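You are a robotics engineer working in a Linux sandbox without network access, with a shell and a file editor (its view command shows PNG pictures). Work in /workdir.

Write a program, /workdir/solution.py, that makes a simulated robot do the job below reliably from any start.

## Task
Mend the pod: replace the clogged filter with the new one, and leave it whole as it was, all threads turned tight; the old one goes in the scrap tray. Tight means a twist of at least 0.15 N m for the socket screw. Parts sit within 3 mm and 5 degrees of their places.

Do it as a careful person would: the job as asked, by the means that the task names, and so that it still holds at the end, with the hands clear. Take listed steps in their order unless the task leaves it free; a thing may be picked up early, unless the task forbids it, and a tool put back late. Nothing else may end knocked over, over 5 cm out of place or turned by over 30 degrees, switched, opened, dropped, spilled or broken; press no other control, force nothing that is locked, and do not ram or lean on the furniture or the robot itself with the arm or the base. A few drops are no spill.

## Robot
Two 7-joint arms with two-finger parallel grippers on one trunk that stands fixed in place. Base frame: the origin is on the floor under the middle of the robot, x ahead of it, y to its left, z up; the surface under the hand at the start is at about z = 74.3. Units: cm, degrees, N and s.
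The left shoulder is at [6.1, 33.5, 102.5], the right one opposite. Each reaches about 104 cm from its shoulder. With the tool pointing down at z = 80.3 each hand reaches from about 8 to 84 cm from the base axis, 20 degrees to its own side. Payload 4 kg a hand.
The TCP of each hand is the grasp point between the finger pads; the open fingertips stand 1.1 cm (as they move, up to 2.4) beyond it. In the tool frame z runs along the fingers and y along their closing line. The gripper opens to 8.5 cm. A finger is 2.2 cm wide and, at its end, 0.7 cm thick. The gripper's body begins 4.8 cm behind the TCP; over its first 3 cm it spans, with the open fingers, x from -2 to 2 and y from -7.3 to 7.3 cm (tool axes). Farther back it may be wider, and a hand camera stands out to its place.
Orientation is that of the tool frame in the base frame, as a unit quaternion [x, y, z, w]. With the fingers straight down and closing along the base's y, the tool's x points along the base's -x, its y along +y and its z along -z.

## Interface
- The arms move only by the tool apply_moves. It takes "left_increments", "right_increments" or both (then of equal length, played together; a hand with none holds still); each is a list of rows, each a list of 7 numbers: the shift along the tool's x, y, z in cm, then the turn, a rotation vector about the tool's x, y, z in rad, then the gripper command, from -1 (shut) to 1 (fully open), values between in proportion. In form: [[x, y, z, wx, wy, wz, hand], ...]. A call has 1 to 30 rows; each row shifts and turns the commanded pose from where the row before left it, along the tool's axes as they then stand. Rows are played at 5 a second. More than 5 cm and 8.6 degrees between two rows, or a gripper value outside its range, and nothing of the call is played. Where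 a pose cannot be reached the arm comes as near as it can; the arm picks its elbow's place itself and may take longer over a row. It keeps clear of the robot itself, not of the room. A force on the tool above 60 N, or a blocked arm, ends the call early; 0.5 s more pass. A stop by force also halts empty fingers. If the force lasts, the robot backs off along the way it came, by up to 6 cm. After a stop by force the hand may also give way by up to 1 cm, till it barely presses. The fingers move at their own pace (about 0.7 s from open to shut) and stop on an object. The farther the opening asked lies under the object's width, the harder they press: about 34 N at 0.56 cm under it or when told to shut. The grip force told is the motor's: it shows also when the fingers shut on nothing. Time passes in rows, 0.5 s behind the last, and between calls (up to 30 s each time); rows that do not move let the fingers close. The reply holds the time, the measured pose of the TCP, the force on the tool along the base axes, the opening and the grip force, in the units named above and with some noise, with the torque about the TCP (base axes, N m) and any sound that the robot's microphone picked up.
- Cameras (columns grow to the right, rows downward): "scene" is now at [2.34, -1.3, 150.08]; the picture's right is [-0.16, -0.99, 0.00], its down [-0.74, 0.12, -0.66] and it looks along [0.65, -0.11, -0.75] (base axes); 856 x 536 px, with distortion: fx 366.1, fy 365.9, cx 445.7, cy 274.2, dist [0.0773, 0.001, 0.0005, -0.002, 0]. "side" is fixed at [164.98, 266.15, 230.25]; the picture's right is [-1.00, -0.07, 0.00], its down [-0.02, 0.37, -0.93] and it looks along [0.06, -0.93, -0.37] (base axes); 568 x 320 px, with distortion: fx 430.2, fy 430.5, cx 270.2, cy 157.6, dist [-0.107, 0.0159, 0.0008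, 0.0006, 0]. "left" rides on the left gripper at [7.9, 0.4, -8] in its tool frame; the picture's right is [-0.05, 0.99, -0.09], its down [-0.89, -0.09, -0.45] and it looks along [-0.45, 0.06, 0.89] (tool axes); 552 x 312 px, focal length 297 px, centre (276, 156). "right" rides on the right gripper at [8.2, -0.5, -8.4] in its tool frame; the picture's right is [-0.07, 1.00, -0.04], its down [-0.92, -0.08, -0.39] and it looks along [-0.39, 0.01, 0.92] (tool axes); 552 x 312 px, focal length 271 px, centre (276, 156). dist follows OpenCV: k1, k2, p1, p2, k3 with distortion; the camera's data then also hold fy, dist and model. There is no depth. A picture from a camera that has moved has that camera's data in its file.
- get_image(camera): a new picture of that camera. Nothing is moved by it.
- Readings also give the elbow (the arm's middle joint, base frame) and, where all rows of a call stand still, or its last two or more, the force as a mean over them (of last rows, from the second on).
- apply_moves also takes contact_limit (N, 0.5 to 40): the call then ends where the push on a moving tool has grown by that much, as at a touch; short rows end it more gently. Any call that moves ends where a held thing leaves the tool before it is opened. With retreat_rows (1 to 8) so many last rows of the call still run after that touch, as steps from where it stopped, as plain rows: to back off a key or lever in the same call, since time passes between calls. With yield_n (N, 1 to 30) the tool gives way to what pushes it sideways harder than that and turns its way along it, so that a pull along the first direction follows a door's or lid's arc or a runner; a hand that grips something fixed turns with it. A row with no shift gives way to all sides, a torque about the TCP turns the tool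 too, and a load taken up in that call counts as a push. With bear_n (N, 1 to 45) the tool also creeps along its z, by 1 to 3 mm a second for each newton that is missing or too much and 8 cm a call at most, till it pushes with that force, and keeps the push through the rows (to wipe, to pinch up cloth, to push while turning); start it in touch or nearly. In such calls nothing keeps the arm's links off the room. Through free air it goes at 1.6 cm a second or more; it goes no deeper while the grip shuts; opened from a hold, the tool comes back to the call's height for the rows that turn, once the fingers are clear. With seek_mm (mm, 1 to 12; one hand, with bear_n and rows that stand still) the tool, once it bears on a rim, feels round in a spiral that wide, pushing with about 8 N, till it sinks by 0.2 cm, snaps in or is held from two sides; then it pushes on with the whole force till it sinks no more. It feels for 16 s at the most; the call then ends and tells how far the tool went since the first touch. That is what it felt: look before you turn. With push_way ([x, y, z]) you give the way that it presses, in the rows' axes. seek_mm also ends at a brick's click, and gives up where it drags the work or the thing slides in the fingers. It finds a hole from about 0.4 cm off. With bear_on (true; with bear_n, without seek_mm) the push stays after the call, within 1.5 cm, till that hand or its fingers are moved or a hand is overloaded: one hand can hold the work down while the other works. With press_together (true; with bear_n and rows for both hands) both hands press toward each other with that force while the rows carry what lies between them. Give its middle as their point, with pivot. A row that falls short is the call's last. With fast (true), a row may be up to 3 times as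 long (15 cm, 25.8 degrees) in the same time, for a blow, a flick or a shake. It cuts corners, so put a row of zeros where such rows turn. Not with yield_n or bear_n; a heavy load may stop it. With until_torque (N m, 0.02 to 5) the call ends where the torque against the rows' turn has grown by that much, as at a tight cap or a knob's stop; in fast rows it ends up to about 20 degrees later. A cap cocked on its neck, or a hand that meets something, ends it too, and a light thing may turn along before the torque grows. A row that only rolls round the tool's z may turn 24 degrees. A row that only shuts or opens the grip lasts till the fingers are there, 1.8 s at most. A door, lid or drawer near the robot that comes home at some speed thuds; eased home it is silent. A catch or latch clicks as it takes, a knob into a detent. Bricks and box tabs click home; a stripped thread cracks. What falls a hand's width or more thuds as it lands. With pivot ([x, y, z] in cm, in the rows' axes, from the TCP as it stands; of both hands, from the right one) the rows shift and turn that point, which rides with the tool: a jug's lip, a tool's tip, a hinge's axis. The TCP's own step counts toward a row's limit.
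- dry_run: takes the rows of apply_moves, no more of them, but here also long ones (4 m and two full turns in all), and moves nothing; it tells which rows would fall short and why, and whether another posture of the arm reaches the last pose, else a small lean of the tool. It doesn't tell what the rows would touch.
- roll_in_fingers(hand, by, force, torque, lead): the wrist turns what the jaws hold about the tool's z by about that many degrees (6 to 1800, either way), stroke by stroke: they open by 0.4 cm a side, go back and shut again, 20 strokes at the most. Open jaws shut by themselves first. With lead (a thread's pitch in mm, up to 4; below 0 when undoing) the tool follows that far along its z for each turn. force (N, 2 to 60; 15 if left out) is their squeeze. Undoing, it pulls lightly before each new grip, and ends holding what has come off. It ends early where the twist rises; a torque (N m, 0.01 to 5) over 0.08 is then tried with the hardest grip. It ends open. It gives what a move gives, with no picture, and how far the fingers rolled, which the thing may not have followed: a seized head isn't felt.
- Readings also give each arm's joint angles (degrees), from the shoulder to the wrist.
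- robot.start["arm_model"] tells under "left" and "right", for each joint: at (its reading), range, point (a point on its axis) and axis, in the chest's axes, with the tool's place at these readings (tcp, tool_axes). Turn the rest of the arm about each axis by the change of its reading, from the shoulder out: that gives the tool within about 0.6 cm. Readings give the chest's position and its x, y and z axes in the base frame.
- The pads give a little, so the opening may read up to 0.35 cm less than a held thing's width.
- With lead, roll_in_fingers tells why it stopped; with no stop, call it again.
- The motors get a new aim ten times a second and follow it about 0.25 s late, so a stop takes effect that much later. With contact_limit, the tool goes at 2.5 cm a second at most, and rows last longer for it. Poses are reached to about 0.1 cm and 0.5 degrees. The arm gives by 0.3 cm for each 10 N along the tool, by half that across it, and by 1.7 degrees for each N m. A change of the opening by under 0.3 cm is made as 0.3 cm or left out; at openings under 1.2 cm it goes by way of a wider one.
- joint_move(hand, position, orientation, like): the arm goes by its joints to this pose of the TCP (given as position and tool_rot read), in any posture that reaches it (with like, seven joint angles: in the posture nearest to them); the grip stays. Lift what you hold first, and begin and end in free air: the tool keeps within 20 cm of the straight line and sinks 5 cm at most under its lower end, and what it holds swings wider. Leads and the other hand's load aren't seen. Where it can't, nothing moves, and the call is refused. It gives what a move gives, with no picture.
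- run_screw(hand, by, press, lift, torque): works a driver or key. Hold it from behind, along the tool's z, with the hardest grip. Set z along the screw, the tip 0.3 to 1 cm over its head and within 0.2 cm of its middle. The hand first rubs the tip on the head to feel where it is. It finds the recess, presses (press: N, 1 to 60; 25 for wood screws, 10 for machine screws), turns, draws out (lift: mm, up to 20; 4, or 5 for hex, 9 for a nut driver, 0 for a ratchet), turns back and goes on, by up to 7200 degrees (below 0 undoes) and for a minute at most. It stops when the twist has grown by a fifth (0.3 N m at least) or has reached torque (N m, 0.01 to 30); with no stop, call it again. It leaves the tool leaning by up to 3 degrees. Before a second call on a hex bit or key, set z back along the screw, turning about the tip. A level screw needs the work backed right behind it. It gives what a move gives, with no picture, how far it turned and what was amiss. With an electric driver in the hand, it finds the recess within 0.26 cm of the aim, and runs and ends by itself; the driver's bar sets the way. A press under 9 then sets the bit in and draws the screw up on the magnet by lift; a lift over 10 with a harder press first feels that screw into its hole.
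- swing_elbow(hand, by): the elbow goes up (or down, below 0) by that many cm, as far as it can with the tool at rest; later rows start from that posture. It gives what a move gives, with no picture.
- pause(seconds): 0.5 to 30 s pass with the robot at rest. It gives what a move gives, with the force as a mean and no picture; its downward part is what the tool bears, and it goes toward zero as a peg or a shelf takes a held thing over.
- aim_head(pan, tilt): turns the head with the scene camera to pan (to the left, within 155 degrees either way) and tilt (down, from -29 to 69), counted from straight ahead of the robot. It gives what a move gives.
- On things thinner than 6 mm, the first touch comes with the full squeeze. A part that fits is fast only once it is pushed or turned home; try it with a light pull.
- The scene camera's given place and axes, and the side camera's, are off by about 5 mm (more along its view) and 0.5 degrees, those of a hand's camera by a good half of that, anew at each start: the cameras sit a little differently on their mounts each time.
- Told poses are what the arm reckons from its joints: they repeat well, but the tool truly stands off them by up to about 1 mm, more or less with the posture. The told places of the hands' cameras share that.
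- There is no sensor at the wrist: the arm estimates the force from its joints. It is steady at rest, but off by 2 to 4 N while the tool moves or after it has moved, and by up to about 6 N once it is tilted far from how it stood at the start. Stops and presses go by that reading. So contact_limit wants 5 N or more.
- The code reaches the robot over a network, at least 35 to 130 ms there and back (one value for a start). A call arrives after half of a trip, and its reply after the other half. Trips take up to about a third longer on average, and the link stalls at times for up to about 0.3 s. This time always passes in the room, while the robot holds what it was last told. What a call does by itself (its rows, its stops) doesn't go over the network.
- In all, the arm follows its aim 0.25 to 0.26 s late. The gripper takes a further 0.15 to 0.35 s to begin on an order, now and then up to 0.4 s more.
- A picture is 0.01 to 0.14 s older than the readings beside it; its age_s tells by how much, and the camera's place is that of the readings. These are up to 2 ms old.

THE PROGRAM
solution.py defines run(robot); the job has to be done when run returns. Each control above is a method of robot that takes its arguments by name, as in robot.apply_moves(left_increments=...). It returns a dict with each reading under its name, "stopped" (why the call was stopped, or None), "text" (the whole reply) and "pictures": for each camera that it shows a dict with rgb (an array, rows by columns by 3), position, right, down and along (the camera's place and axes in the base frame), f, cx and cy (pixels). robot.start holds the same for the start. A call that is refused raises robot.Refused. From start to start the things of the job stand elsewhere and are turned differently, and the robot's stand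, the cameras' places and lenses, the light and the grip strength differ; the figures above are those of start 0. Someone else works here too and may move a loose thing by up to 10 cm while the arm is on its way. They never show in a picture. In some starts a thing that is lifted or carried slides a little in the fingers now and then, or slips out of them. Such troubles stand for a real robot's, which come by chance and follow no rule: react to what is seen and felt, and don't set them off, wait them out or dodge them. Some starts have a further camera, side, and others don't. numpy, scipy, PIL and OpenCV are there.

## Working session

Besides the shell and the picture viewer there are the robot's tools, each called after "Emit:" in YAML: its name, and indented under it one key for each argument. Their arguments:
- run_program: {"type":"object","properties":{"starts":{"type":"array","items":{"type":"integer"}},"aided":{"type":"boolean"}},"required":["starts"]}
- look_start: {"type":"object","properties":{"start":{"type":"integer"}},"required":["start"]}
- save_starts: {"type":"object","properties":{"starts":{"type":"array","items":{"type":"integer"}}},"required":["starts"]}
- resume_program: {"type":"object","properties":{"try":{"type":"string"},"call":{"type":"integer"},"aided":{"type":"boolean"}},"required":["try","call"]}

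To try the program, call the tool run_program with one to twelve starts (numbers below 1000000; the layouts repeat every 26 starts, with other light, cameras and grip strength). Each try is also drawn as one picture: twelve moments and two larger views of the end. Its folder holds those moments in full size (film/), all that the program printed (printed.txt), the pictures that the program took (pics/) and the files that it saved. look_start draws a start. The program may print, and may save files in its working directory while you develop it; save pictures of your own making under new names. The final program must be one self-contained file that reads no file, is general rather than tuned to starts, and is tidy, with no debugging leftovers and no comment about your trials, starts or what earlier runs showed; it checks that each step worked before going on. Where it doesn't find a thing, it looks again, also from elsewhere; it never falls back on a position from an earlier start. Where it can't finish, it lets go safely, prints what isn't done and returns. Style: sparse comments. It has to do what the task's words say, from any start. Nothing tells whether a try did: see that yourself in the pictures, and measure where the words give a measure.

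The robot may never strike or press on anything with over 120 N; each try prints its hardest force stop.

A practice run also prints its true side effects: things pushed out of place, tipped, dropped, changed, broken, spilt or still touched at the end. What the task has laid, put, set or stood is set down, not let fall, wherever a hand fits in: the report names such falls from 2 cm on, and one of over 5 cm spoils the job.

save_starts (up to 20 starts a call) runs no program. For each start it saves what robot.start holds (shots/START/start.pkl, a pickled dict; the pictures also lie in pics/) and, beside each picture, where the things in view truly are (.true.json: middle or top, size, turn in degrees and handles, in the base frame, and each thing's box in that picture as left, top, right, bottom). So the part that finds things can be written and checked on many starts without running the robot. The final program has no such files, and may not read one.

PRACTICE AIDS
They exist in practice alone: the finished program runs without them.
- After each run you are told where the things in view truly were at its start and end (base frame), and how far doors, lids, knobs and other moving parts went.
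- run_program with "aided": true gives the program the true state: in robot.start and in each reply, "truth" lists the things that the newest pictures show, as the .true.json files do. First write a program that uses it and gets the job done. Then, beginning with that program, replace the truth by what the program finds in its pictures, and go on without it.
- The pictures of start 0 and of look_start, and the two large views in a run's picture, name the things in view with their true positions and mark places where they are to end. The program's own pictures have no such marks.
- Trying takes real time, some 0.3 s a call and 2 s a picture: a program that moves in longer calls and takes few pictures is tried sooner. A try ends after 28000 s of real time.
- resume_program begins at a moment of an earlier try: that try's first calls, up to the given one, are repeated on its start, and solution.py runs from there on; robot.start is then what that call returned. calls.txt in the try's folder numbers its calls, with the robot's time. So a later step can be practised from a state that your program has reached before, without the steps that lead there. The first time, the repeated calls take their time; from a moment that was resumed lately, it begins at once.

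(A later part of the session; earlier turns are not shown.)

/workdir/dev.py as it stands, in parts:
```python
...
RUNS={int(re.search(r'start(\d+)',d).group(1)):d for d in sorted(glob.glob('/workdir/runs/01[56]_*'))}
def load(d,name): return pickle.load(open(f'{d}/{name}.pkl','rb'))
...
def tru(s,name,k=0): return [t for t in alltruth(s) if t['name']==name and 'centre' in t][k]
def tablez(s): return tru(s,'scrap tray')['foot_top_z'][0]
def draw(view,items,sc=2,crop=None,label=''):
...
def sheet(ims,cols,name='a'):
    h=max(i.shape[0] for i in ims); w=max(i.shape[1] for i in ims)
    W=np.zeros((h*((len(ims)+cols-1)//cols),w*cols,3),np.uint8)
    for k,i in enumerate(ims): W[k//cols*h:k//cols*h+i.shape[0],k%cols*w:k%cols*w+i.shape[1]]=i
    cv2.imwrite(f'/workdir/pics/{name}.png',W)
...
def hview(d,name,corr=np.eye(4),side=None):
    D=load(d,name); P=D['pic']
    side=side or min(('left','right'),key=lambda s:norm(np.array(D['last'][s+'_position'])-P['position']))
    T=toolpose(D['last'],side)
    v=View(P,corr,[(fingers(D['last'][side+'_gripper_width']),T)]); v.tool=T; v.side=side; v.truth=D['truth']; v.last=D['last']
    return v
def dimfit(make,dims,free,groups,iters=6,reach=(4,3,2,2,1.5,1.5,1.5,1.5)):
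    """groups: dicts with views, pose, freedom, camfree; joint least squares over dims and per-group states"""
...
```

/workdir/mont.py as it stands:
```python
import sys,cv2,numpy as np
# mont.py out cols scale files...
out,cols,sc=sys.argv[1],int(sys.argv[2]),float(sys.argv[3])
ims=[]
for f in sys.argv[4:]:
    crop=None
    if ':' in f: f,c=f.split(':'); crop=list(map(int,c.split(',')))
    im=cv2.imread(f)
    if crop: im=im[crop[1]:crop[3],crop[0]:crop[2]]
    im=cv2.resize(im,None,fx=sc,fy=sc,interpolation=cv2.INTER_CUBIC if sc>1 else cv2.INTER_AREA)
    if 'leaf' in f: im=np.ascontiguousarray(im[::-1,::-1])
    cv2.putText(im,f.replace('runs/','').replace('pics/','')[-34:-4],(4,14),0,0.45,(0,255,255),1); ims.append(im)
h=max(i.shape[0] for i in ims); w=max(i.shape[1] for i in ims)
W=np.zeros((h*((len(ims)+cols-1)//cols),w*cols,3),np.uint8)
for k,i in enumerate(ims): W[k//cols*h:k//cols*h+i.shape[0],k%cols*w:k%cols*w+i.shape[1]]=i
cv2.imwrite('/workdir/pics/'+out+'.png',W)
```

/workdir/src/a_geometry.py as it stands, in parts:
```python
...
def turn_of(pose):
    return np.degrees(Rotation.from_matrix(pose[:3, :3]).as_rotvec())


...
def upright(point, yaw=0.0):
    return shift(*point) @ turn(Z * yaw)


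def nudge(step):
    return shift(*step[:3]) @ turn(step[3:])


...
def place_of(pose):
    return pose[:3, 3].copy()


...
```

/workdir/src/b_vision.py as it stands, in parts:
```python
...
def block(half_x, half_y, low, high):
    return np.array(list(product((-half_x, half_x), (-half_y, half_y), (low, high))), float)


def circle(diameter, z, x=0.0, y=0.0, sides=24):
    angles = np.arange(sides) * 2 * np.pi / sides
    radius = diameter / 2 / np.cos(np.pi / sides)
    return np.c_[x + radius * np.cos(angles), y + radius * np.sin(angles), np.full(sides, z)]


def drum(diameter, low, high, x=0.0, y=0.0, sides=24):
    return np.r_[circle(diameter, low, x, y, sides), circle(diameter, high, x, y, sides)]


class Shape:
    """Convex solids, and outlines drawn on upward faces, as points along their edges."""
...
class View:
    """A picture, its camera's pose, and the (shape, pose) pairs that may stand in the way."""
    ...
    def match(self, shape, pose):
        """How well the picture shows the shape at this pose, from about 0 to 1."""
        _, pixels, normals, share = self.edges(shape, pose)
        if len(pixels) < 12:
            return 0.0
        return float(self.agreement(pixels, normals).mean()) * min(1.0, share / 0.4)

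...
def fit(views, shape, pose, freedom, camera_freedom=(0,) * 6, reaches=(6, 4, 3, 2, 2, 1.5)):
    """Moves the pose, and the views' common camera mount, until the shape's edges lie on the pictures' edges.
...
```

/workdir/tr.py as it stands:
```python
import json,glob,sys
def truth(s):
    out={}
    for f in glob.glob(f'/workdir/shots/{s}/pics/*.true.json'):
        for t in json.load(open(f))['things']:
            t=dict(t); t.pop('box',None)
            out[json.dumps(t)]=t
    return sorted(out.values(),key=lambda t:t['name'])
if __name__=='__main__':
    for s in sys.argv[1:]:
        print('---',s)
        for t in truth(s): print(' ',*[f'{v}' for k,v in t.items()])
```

View /workdir/pics/a.png

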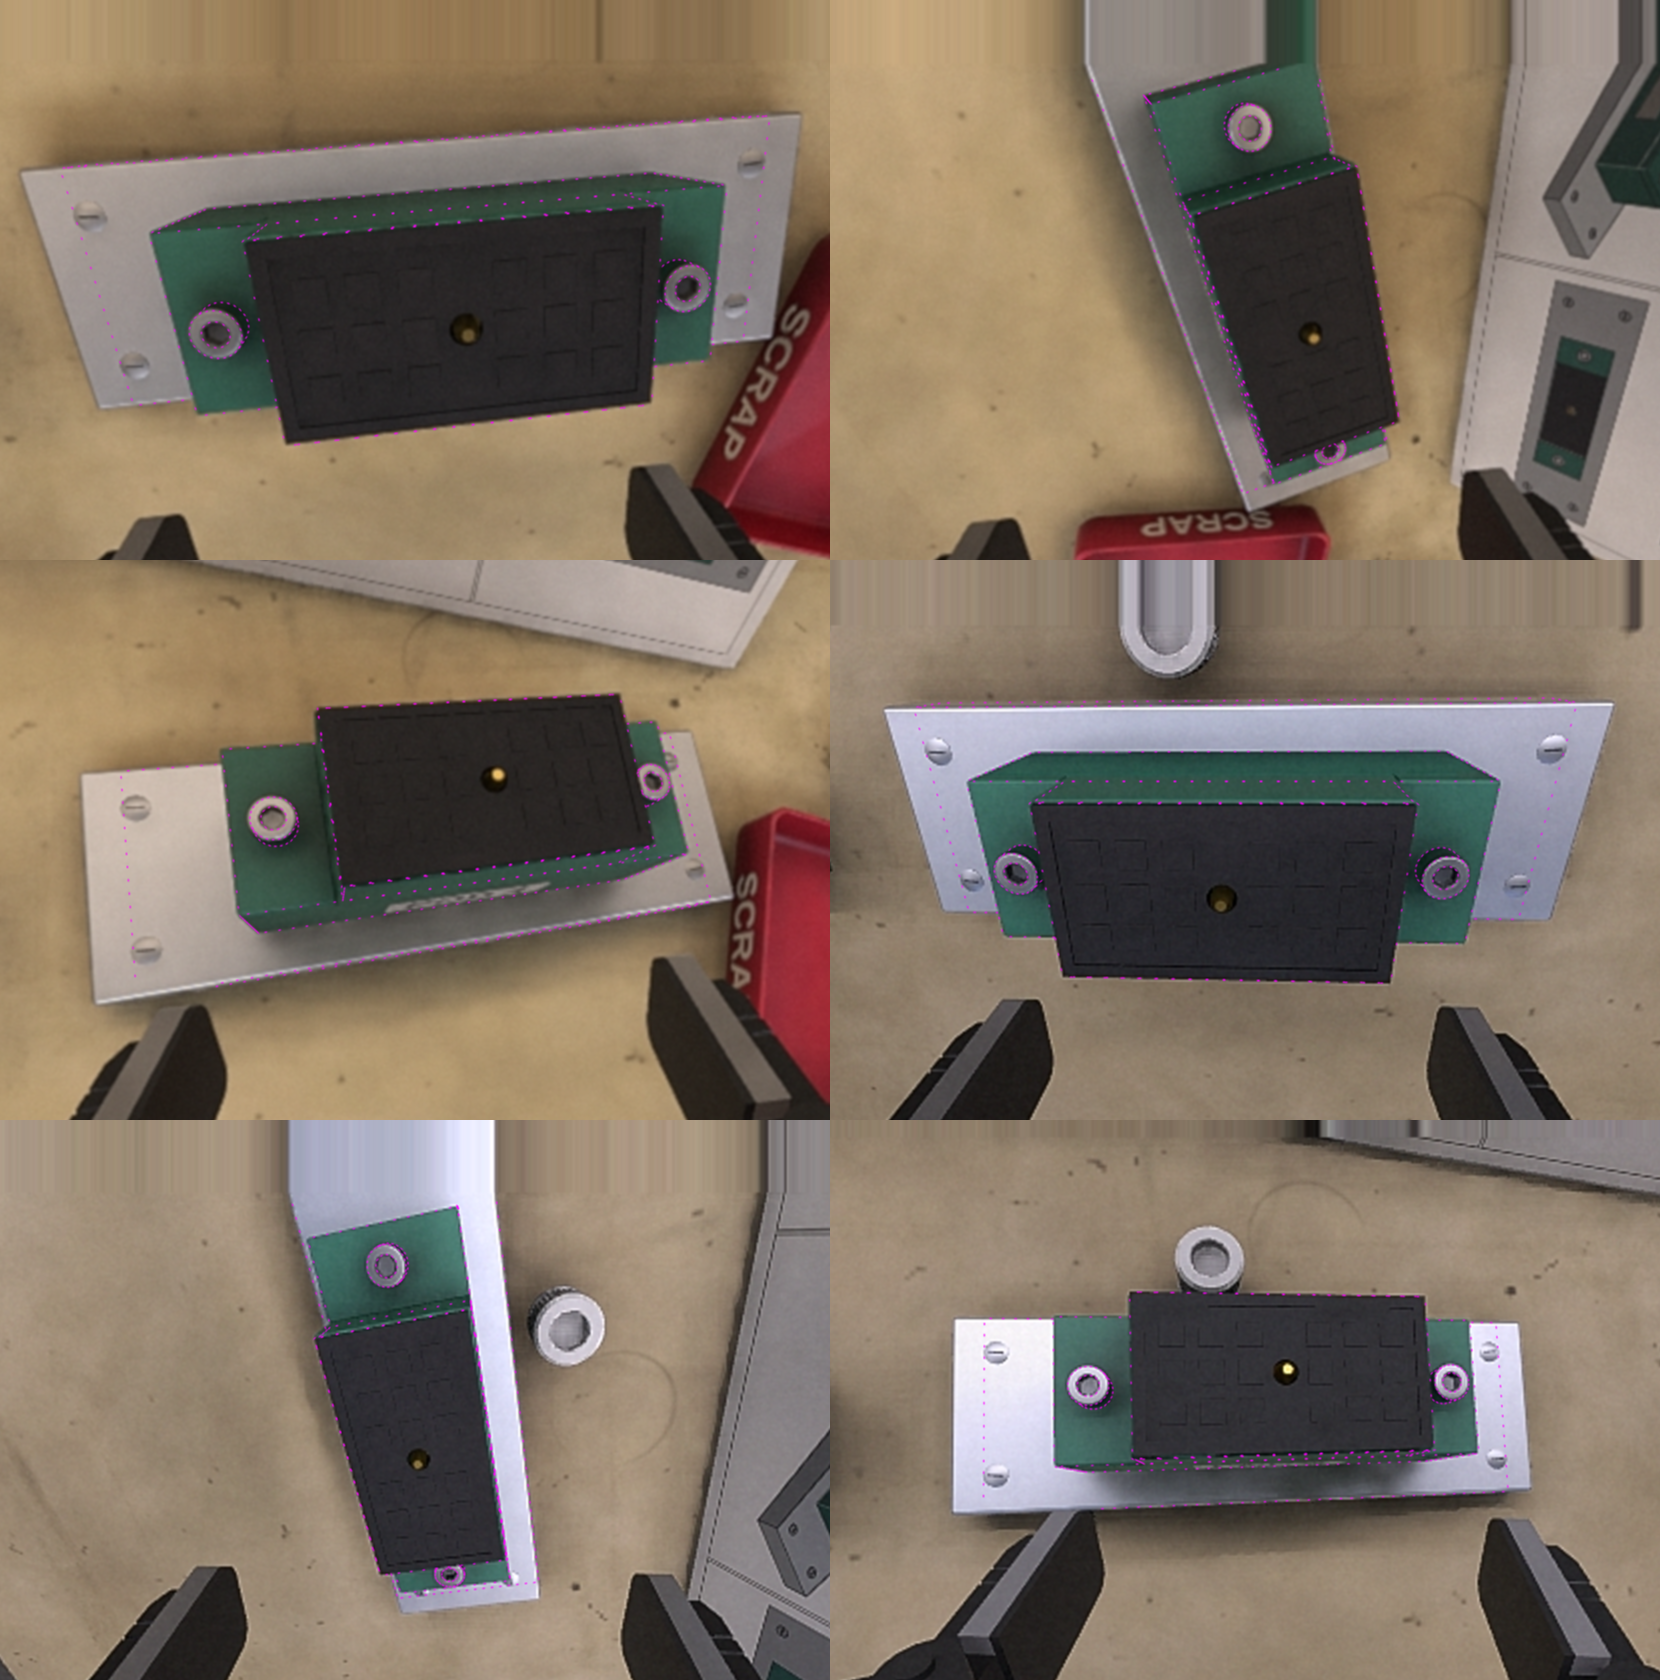

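```bash
cd /workdir; cat > d_pod.py <<'EOF'
from dev import *
def make(bx,by,b0,bz,hx,hy,fz,px,py,pz,sd,sz,sy,hd):
    return Shape([block(bx,by,b0,bz),block(hx,hy,bz,fz),block(px,py,fz,pz),drum(sd,fz,sz,0,sy),drum(sd,fz,sz,0,-sy)],[circle(hd,sz,0,y,12) for y in(sy,-sy)])
dims=dict(bx=4.15,by=13.2,b0=1.0,bz=2.0,hx=2.6,hy=7.6,fz=7.0,px=2.55,py=4.7,pz=9.5,sd=1.3,sz=7.8,sy=6.3,hd=0.68)
groups=[]
for s,d in RUNS.items():
    t=tru(s,'suction plate'); P=upright([*t['centre'][:2],tablez(s)],t['yaw']+90)
    V=[hview(d,f'pod{i}') for i in range(5)]
    t0=time.time(); Q,C=fit(V,make(**dims),P,[1,1,1,0,0,3],[.3,.3,.4,.3,.3,.3],(10,8,6,4,3,3))
    st=np.r_[place_of(inv(P)@Q),turn_of(inv(P)@Q),place_of(C),turn_of(C)]
    groups.append(dict(views=V,pose=P,freedom=[1,1,1,0,0,3],camfree=[.3,.3,.4,.3,.3,.3],s=s,state=st))
dimfit(make,dims,[k for k in dims if k!='sz'],groups,iters=12,reach=(6,5,4,3,2,2,1.5))
S=make(**dims); ims=[]
for g in groups: 
    P=g['pose']@nudge(g['state'][:6]); e=[]
    for v in g['views']:
        v.camera=v.camera@nudge(g['state'][6:]); Q,_=fit([v],S,P,[1,1,1,0,0,3],reaches=(2,1.5,1.5)); e.append(np.r_[place_of(inv(P)@Q),turn_of(inv(P)@Q)[2]])
    g['e']=np.array(e)
    print(g['s'],g['state'][[0,1,2,5]],g['state'][6:],np.abs(e).max(0),np.array([v.match(S,P) for v in g['views']]))
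print(np.mean([g['e'] for g in groups],0).round(3))
for g in groups[9:11]:
    v=View(load(RUNS[g['s']],'scene')['pic']); Q,_=fit([v],S,g['pose'],[1,1,0,0,0,3]); ims.append(draw(v,[(S,Q)],6,(830,480)))
sheet(ims,2)
EOF
time python3 d_pod.py
```

```text
rms 0.319 {'bx': 4.151, 'by': 12.934, 'b0': 2.052, 'bz': 1.993, 'hx': 2.581, 'hy': 7.606, 'fz': 7.012, 'px': 2.553, 'py': 4.758, 'pz': 9.447, 'sd': 1.291, 'sy': 6.321, 'hd': 0.701}
1 [ 0.07 -0.06 -0.02 -0.55] [-0.26  0.13 -0.25 -0.21  0.07  0.55] [0.02 0.04 0.04 0.08] [0.9  0.82 0.9  0.76 0.92]
10 [-0.11 -0.12 -0.03 -0.65] [-0.11 -0.07 -0.13 -0.1   0.16  0.09] [0.02 0.01 0.14 0.03] [0.88 0.83 0.74 0.78 0.77]
0 [-0.01 -0.09 -0.11  0.13] [ 0.2   0.02 -0.11  0.27 -0.01  0.16] [0.02 0.03 0.08 0.12] [0.87 0.79 0.78 0.77 0.81]
11 [-0.05  0.01  0.   -0.35] [ 0.06  0.29  0.24  0.03  0.05 -0.09] [0.01 0.01 0.09 0.06] [0.82 0.81 0.89 0.82 0.88]
12 [-0.06 -0.03 -0.18  0.11] [-0.04 -0.11  0.15 -0.1   0.05 -0.05] [0.02 0.02 0.1  0.03] [0.82 0.81 0.86 0.82 0.9 ]
13 [-0.09 -0.17  0.24 -0.76] [ 0.02  0.24  0.22  0.09  0.17 -0.18] [0.02 0.08 0.1  0.11] [0.75 0.76 0.76 0.81 0.8 ]
14 [ 0.04  0.01 -0.09 -1.1 ] [-0.02 -0.18  0.25 -0.04  0.14  0.69] [0.02 0.05 0.13 0.09] [0.81 0.79 0.86 0.82 0.85]
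15 [ 0.07 -0.03  0.01  0.01] [-0.12 -0.15  0.86 -0.5   0.09 -0.25] [0.01 0.02 0.12 0.05] [0.8  0.77 0.83 0.78 0.84]
2 [-0.05 -0.   -0.05  0.3 ] [-0.05 -0.06 -0.47 -0.01  0.19 -0.35] [0.02 0.04 0.06 0.07] [0.83 0.78 0.83 0.79 0.88]
3 [-0.01 -0.08  0.02 -0.66] [-0.06  0.22  0.08 -0.38 -0.17  0.4 ] [0.02 0.02 0.05 0.07] [0.8  0.8  0.84 0.84 0.87]
4 [-0.   -0.03 -0.05  0.13] [ 0.18 -0.02 -0.04 -0.33 -0.01  0.43] [0.02 0.01 0.09 0.03] [0.83 0.81 0.88 0.77 0.9 ]
5 [-0.06 -0.04 -0.08 -0.09] [0.08 0.14 0.63 0.12 0.09 0.35] [0.01 0.01 0.07 0.04] [0.79 0.8  0.83 0.9  0.86]
7 [ 0.02  0.04 -0.09 -0.39] [-0.12 -0.06  0.19 -0.09 -0.66  0.33] [0.   0.06 0.06 0.12] [0.8  0.8  0.83 0.87 0.88]
9 [-0.01  0.02 -0.1  -0.08] [ 0.21 -0.05  0.29  0.02 -0.08  0.04] [0.01 0.02 0.1  0.08] [0.89 0.83 0.85 0.79 0.78]
[[-0.   -0.   -0.08  0.01]
 [-0.01  0.   -0.02  0.  ]
 [ 0.    0.   -0.   -0.02]
 [-0.01 -0.01  0.01 -0.01]
 [ 0.   -0.   -0.01  0.03]]
real	0m7.532s
user	0m7.545s
sys	0m0.220s
```

```bash
cd /workdir; cp pics/a.png pics/b.png; cat >> d_pod.py <<'EOF'
def mkf(y0,y1,hx,z0,z1):
    one=np.array(list(product((-hx,hx),(y0,y1),(z0,z1))))
    return Shape([one,one*[1,-1,1]],spacing=0.2)
fd=dict(y0=4.25,y1=4.95,hx=1.1,z0=-2.65,z1=1.1)
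G=[]
for g in groups:
    for v in g['views']:
        v.screens=[]; G.append(dict(views=[v],pose=v.tool,freedom=[.002]*3+[.002]*3,camfree=[0]*6))
dimfit(mkf,fd,list(fd),G,iters=8,reach=(8,6,5,4,4,4))
for g in G: g['freedom']=[.1]*3+[.3]*3
dimfit(mkf,fd,['y1','hx','z0'],G,iters=8,reach=(4,3,2,2,1.5))
ims=ims+[draw(g['views'][0],[(mkf(**fd),g['pose']@nudge(g['state'][:6]))],3)[500:] for g in (G[45],G[56])]
sheet([np.hstack(ims[:2])]+ims[2:],1)
EOF
python3 d_pod.py | tail -2
```

```text
rms 0.969 {'y0': 4.346, 'y1': 4.873, 'hx': 1.204, 'z0': -2.682, 'z1': 1.198}
rms 0.23 {'y1': 4.852, 'hx': 1.219, 'z0': -2.761}
```

View /workdir/pics/a.png

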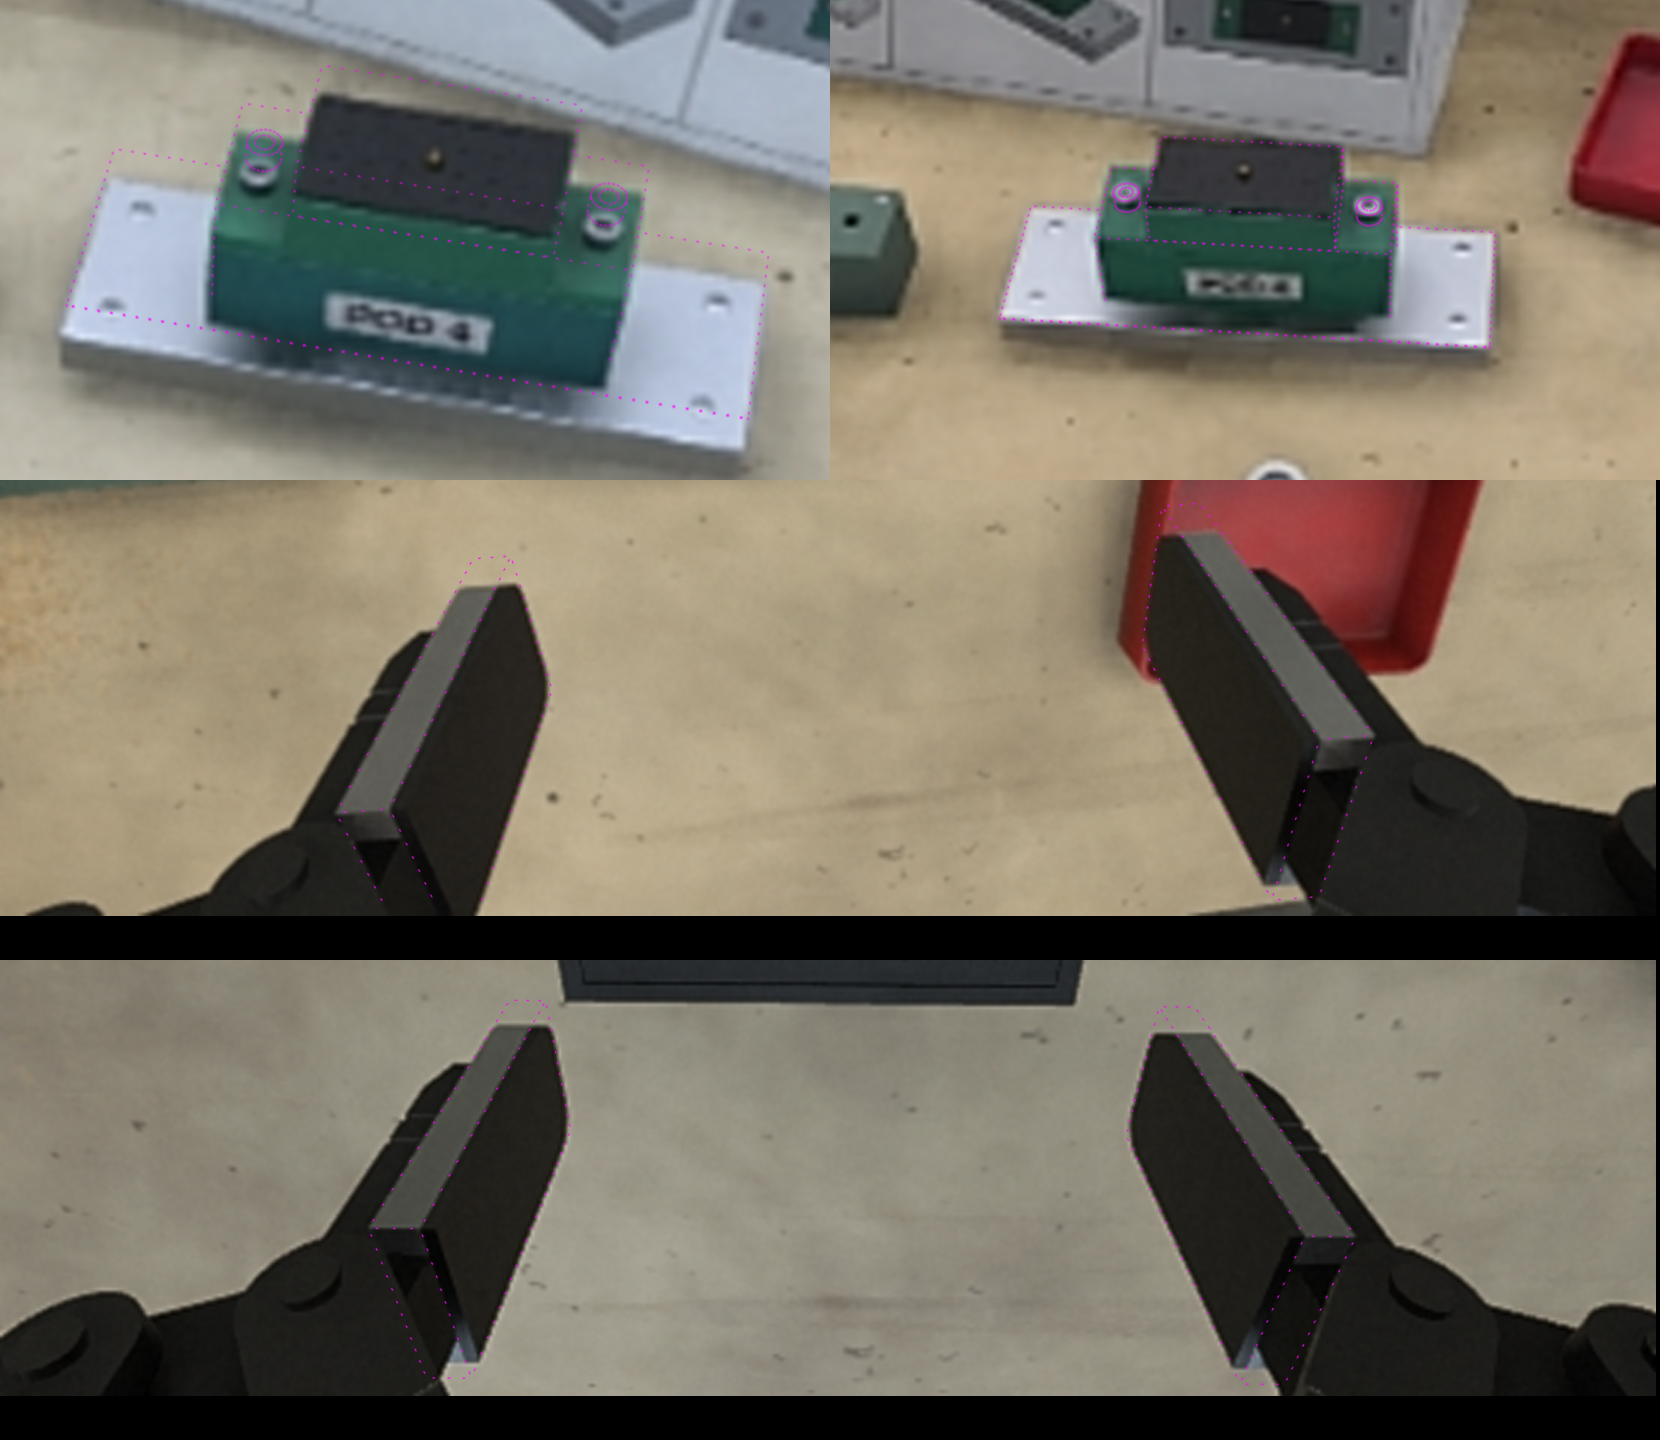

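```bash
cd /workdir; cat > d_pod.py <<'EOF'
from dev import *
def make(bx,by,b0,bz,hx,hy,fz,px,py,pz,sd,sz,sy,hd):
    return Shape([block(bx,by,b0,bz),block(hx,hy,bz,fz),block(px,py,fz,pz),drum(sd,fz,sz,0,sy),drum(sd,fz,sz,0,-sy)],[circle(hd,sz,0,y,12) for y in(sy,-sy)])
dims=dict(bx=4.15,by=13.,b0=1.0,bz=2.0,hx=2.6,hy=7.6,fz=7.0,px=2.55,py=4.75,pz=9.45,sd=1.3,sz=7.8,sy=6.3,hd=0.68)
groups=[]
for s,d in RUNS.items():
    t=tru(s,'suction plate'); k=np.array(tru(s,'tee handle hex key')['centre'])-t['centre']; yaw=np.degrees(np.arctan2(-k[0],k[1]))
    P=upright([*t['centre'][:2],tablez(s)],yaw-0.95)
    V=[hview(d,f'pod{i}') for i in range(5)]
    t0=time.time(); Q,C=fit(V,make(**dims),P,[1,1,1,0,0,3],[.3,.3,.4,.3,.3,.3],(10,8,6,4,3,3))
    st=np.r_[place_of(inv(P)@Q),turn_of(inv(P)@Q),place_of(C),turn_of(C)]
    groups.append(dict(views=V,pose=P,freedom=[1,1,1,0,0,3],camfree=[.3,.3,.4,.3,.3,.3],s=s,state=st))
dimfit(make,dims,[k for k in dims if k not in('sz','b0')],groups,iters=10,reach=(3,2,2,1.5))
S=make(**dims); ims=[]
def mkf(y0,ym,y1,hx,z0,z1):
    one=np.array(list(product((-hx,hx),(y0,ym),(z0,z1)))); two=np.array(list(product((-hx,hx),(ym,y1),(z0,z1))))
    return Shape([one,one*[1,-1,1],two,two*[1,-1,1]],spacing=0.2)
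fd=dict(y0=4.25,ym=4.39,y1=4.95,hx=1.1,z0=-2.75,z1=1.0)
G=[]
for g in groups:
    for i in range(5):
        v=hview(RUNS[g['s']],f'pod{i}',nudge(g['state'][6:])); v.screens=[]; G.append(dict(views=[v],pose=v.tool,freedom=[.1]*3+[.3]*3,camfree=[0]*6))
dimfit(mkf,fd,list(fd),G,iters=10,reach=(8,6,5,4,3,2,2,1.5))
print(np.mean([g['state'][:6] for g in G],0),np.std([g['state'][:6] for g in G],0))
print('within start',np.array([g['state'][:6] for g in G]).reshape(-1,5,6).std(1).mean(0).round(3))
F=mkf(**fd)
for g in groups:
    V=[hview(RUNS[g['s']],f'pod{i}') for i in range(5)]; W=[]
    for v in V:
        w=hview(RUNS[g['s']],f'pod{len(W)}'); w.screens=[]; w.camera=inv(w.tool)@w.camera; W.append(w)
    _,C=fit(W,F,np.eye(4),[0]*6,[.3,.3,.5,.3,.3,.3],(16,12,8,6,4,3,2,1.5,1.5)); e=[]
    for v in V:
        v.camera=v.camera@C; Q,_=fit([v],S,g['pose'],[1,1,1,0,0,3]); D=inv(g['pose'])@Q; e.append(np.r_[place_of(D),turn_of(D)[2]])
    print(g['s'],'multi',g['state'][[0,1,2,5]],'fingers',np.mean(e,0),np.std(e,0),np.r_[place_of(C),turn_of(C)]-g['state'][6:])
sheet([draw(g['views'][0],[(F,g['pose']@nudge(g['state'][:6]))],3)[500:] for g in (G[45],)],1)
EOF
python3 d_pod.py
```

```text
rms 0.303 {'bx': 4.147, 'by': 12.943, 'bz': 1.935, 'hx': 2.583, 'hy': 7.61, 'fz': 7.008, 'px': 2.553, 'py': 4.758, 'pz': 9.447, 'sd': 1.291, 'sy': 6.323, 'hd': 0.701}
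rms 0.195 {'y0': 4.355, 'ym': 4.355, 'y1': 4.862, 'hx': 1.221, 'z0': -2.766, 'z1': 1.219}
[-0.   -0.01  0.    0.   -0.05  0.19] [0.03 0.03 0.05 0.18 0.06 0.16]
within start [0.02 0.02 0.03 0.06 0.04 0.04]
1 multi [ 0.07 -0.06 -0.   -0.44] fingers [ 0.08 -0.04 -0.01 -0.19] [0.03 0.04 0.   0.05] [ 0.09  0.04  0.    0.11 -0.26 -0.33]
10 multi [-0.11 -0.12 -0.02 -0.07] fingers [-0.07 -0.1  -0.    0.04] [0.04 0.05 0.04 0.06] [ 0.05  0.04 -0.04  0.25 -0.18 -0.12]
0 multi [-0.01 -0.09 -0.09 -0.09] fingers [-0.01 -0.1  -0.09  0.17] [0.02 0.04 0.06 0.04] [-0.13 -0.04  0.03 -0.    0.4  -0.16]
11 multi [-0.05  0.   -0.    0.04] fingers [-0.06 -0.   -0.02  0.08] [0.01 0.01 0.04 0.02] [-0.04 -0.04  0.02 -0.13  0.12 -0.03]
12 multi [-0.06 -0.03 -0.17 -0.14] fingers [-0.05 -0.03 -0.14  0.1 ] [0.01 0.02 0.02 0.03] [-0.01  0.03 -0.05  0.07  0.04 -0.23]
13 multi [-0.09 -0.17  0.25 -0.33] fingers [-0.07 -0.15  0.22 -0.18] [0.02 0.05 0.06 0.08] [-0.05 -0.05  0.03 -0.02  0.13 -0.08]
14 multi [ 0.04  0.01 -0.1  -0.37] fingers [ 0.05 -0.   -0.09  0.18] [0.03 0.04 0.04 0.02] [-0.01  0.03 -0.02  0.13  0.13 -0.51]
15 multi [ 0.07 -0.02  0.01  0.07] fingers [ 0.11 -0.03 -0.05  0.08] [0.03 0.03 0.05 0.03] [-0.01  0.05  0.02  0.3   0.01  0.01]
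2 multi [-0.04 -0.   -0.06  0.37] fingers [-0.05 -0.05 -0.11  0.21] [0.05 0.03 0.05 0.06] [0.01 0.04 0.1  0.14 0.11 0.22]
3 multi [-0.01 -0.08  0.02 -0.18] fingers [ 0.01 -0.1   0.02  0.14] [0.04 0.03 0.03 0.04] [-0.02  0.06  0.    0.23  0.16 -0.26]
4 multi [-0.   -0.03 -0.04 -0.28] fingers [ 0.01 -0.07 -0.03  0.26] [0.04 0.04 0.03 0.06] [-0.09  0.03 -0.01  0.13  0.41 -0.44]
5 multi [-0.06 -0.04 -0.08 -0.28] fingers [-0.09 -0.01  0.13 -0.16] [0.05 0.04 0.03 0.04] [ 0.04  0.08 -0.21 -0.05 -0.13 -0.18]
7 multi [ 0.02  0.04 -0.09 -0.35] fingers [ 0.05  0.02 -0.06  0.07] [0.03 0.04 0.04 0.03] [-0.09 -0.   -0.04  0.09  0.33 -0.31]
9 multi [-0.01  0.02 -0.09 -0.24] fingers [ 0.    0.06 -0.06 -0.16] [0.03 0.03 0.03 0.05] [ 0.02 -0.04 -0.05 -0.07 -0.15 -0.13]
```

```bash
cd /workdir; python3 - <<'EOF'
s=open('d_pod.py').read()
a=s.index('def mkf'); b=s.index('G=[]')
s=s[:a]+'''def mkf(y0,ym,y1,hx,z0,z1,c):
    side=[(k*x,z) for k in(-1,1) for x,z in((hx,z0),(hx,z1-c),(hx-c*0.3,z1-c*.3),(hx-c,z1))]
    return Shape([np.array([(x,k*y,z) for x,z in side for y in ys]) for ys in((y0,ym),(ym,y1)) for k in(-1,1)],spacing=0.2)
fd=dict(y0=4.25,ym=4.41,y1=4.93,hx=1.1,z0=-2.7,z1=1.1,c=0.55)
'''+s[b:]
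s=s.replace("reach=(8,6,5,4,3,2,2,1.5))","reach=(3,2,2,1.5))")
open('d_pod.py','w').write(s)
EOF
python3 d_pod.py
```

```text
rms 0.303 {'bx': 4.147, 'by': 12.943, 'bz': 1.935, 'hx': 2.583, 'hy': 7.61, 'fz': 7.008, 'px': 2.553, 'py': 4.758, 'pz': 9.447, 'sd': 1.291, 'sy': 6.323, 'hd': 0.701}
rms 0.179 {'y0': 4.287, 'ym': 4.439, 'y1': 4.957, 'hx': 1.093, 'z0': -2.662, 'z1': 1.082, 'c': 0.43}
[-0.   -0.01  0.   -0.03 -0.02  0.12] [0.03 0.03 0.05 0.1  0.06 0.17]
within start [0.02 0.02 0.03 0.07 0.04 0.06]
1 multi [ 0.07 -0.06 -0.   -0.44] fingers [ 0.08 -0.08  0.    0.09] [0.02 0.03 0.02 0.05] [-0.02  0.05  0.    0.16  0.17 -0.48]
10 multi [-0.11 -0.12 -0.02 -0.07] fingers [-0.09 -0.11 -0.   -0.1 ] [0.03 0.04 0.04 0.04] [ 0.05  0.01 -0.04  0.1  -0.16  0.01]
0 multi [-0.01 -0.09 -0.09 -0.09] fingers [-0.02 -0.08 -0.09 -0.  ] [0.01 0.02 0.06 0.05] [-0.06 -0.05  0.04 -0.11  0.13 -0.08]
11 multi [-0.05  0.   -0.    0.04] fingers [-0.05  0.02 -0.03 -0.1 ] [0.02 0.02 0.03 0.04] [ 0.03 -0.03  0.01 -0.03 -0.16  0.09]
12 multi [-0.06 -0.03 -0.17 -0.14] fingers [-0.05 -0.   -0.14  0.01] [0.02 0.03 0.02 0.05] [ 0.04  0.02 -0.05  0.05 -0.15 -0.19]
13 multi [-0.09 -0.17  0.25 -0.33] fingers [-0.08 -0.14  0.21 -0.23] [0.03 0.04 0.06 0.08] [-0.03 -0.06  0.03 -0.05  0.04 -0.06]
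14 multi [ 0.04  0.01 -0.1  -0.37] fingers [ 0.01  0.03 -0.08 -0.02] [0.03 0.04 0.05 0.05] [ 0.06  0.01 -0.01 -0.1  -0.18 -0.39]
15 multi [ 0.07 -0.02  0.01  0.07] fingers [ 0.11 -0.02 -0.02 -0.04] [0.03 0.03 0.05 0.04] [ 0.02  0.06 -0.01  0.3  -0.1   0.09]
2 multi [-0.04 -0.   -0.06  0.37] fingers [-0.04 -0.02 -0.12  0.05] [0.04 0.01 0.04 0.04] [ 0.07  0.06  0.1   0.22 -0.17  0.3 ]
3 multi [-0.01 -0.08  0.02 -0.18] fingers [ 0.01 -0.1   0.02  0.13] [0.03 0.02 0.03 0.04] [-0.01  0.06  0.01  0.23  0.13 -0.26]
4 multi [-0.   -0.03 -0.04 -0.28] fingers [-0.   -0.03 -0.04  0.04] [0.01 0.01 0.03 0.02] [-0.    0.04  0.    0.09  0.04 -0.31]
5 multi [-0.06 -0.04 -0.08 -0.28] fingers [-0.07 -0.04 -0.05 -0.09] [0.02 0.01 0.03 0.03] [ 0.   -0.01 -0.04 -0.07  0.05 -0.18]
7 multi [ 0.02  0.04 -0.09 -0.35] fingers [ 0.04  0.03 -0.06  0.03] [0.02 0.03 0.04 0.04] [-0.07  0.   -0.03  0.08  0.22 -0.31]
9 multi [-0.01  0.02 -0.09 -0.24] fingers [ 0.01  0.04 -0.06 -0.11] [0.03 0.02 0.03 0.04] [-0.01 -0.04 -0.05 -0.03 -0.01 -0.14]
```

View /workdir/pics/a.png

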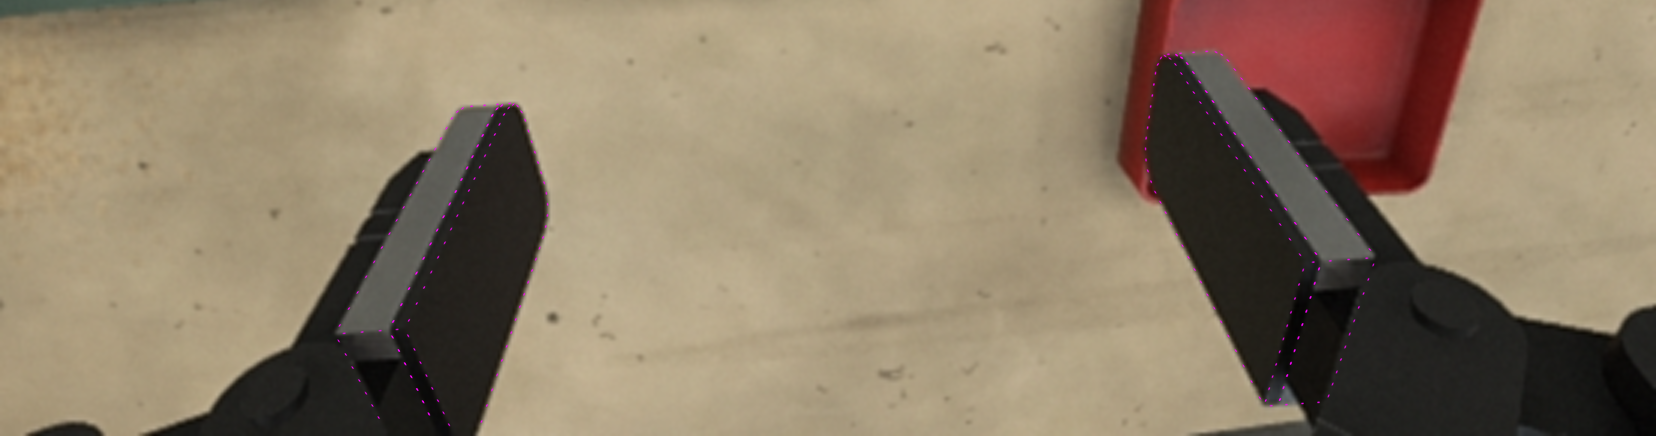

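```bash
cd /workdir; python3 mont.py a 3 1 runs/010_start1/{a0,a2}.png runs/009_start1/{end,o0}.png runs/014_start10/{t0,t2}.png runs/012_start1/{v1,v2,v5,f1,f3,f7,w0,n1,n3}.png
```

```text
(no output)
```

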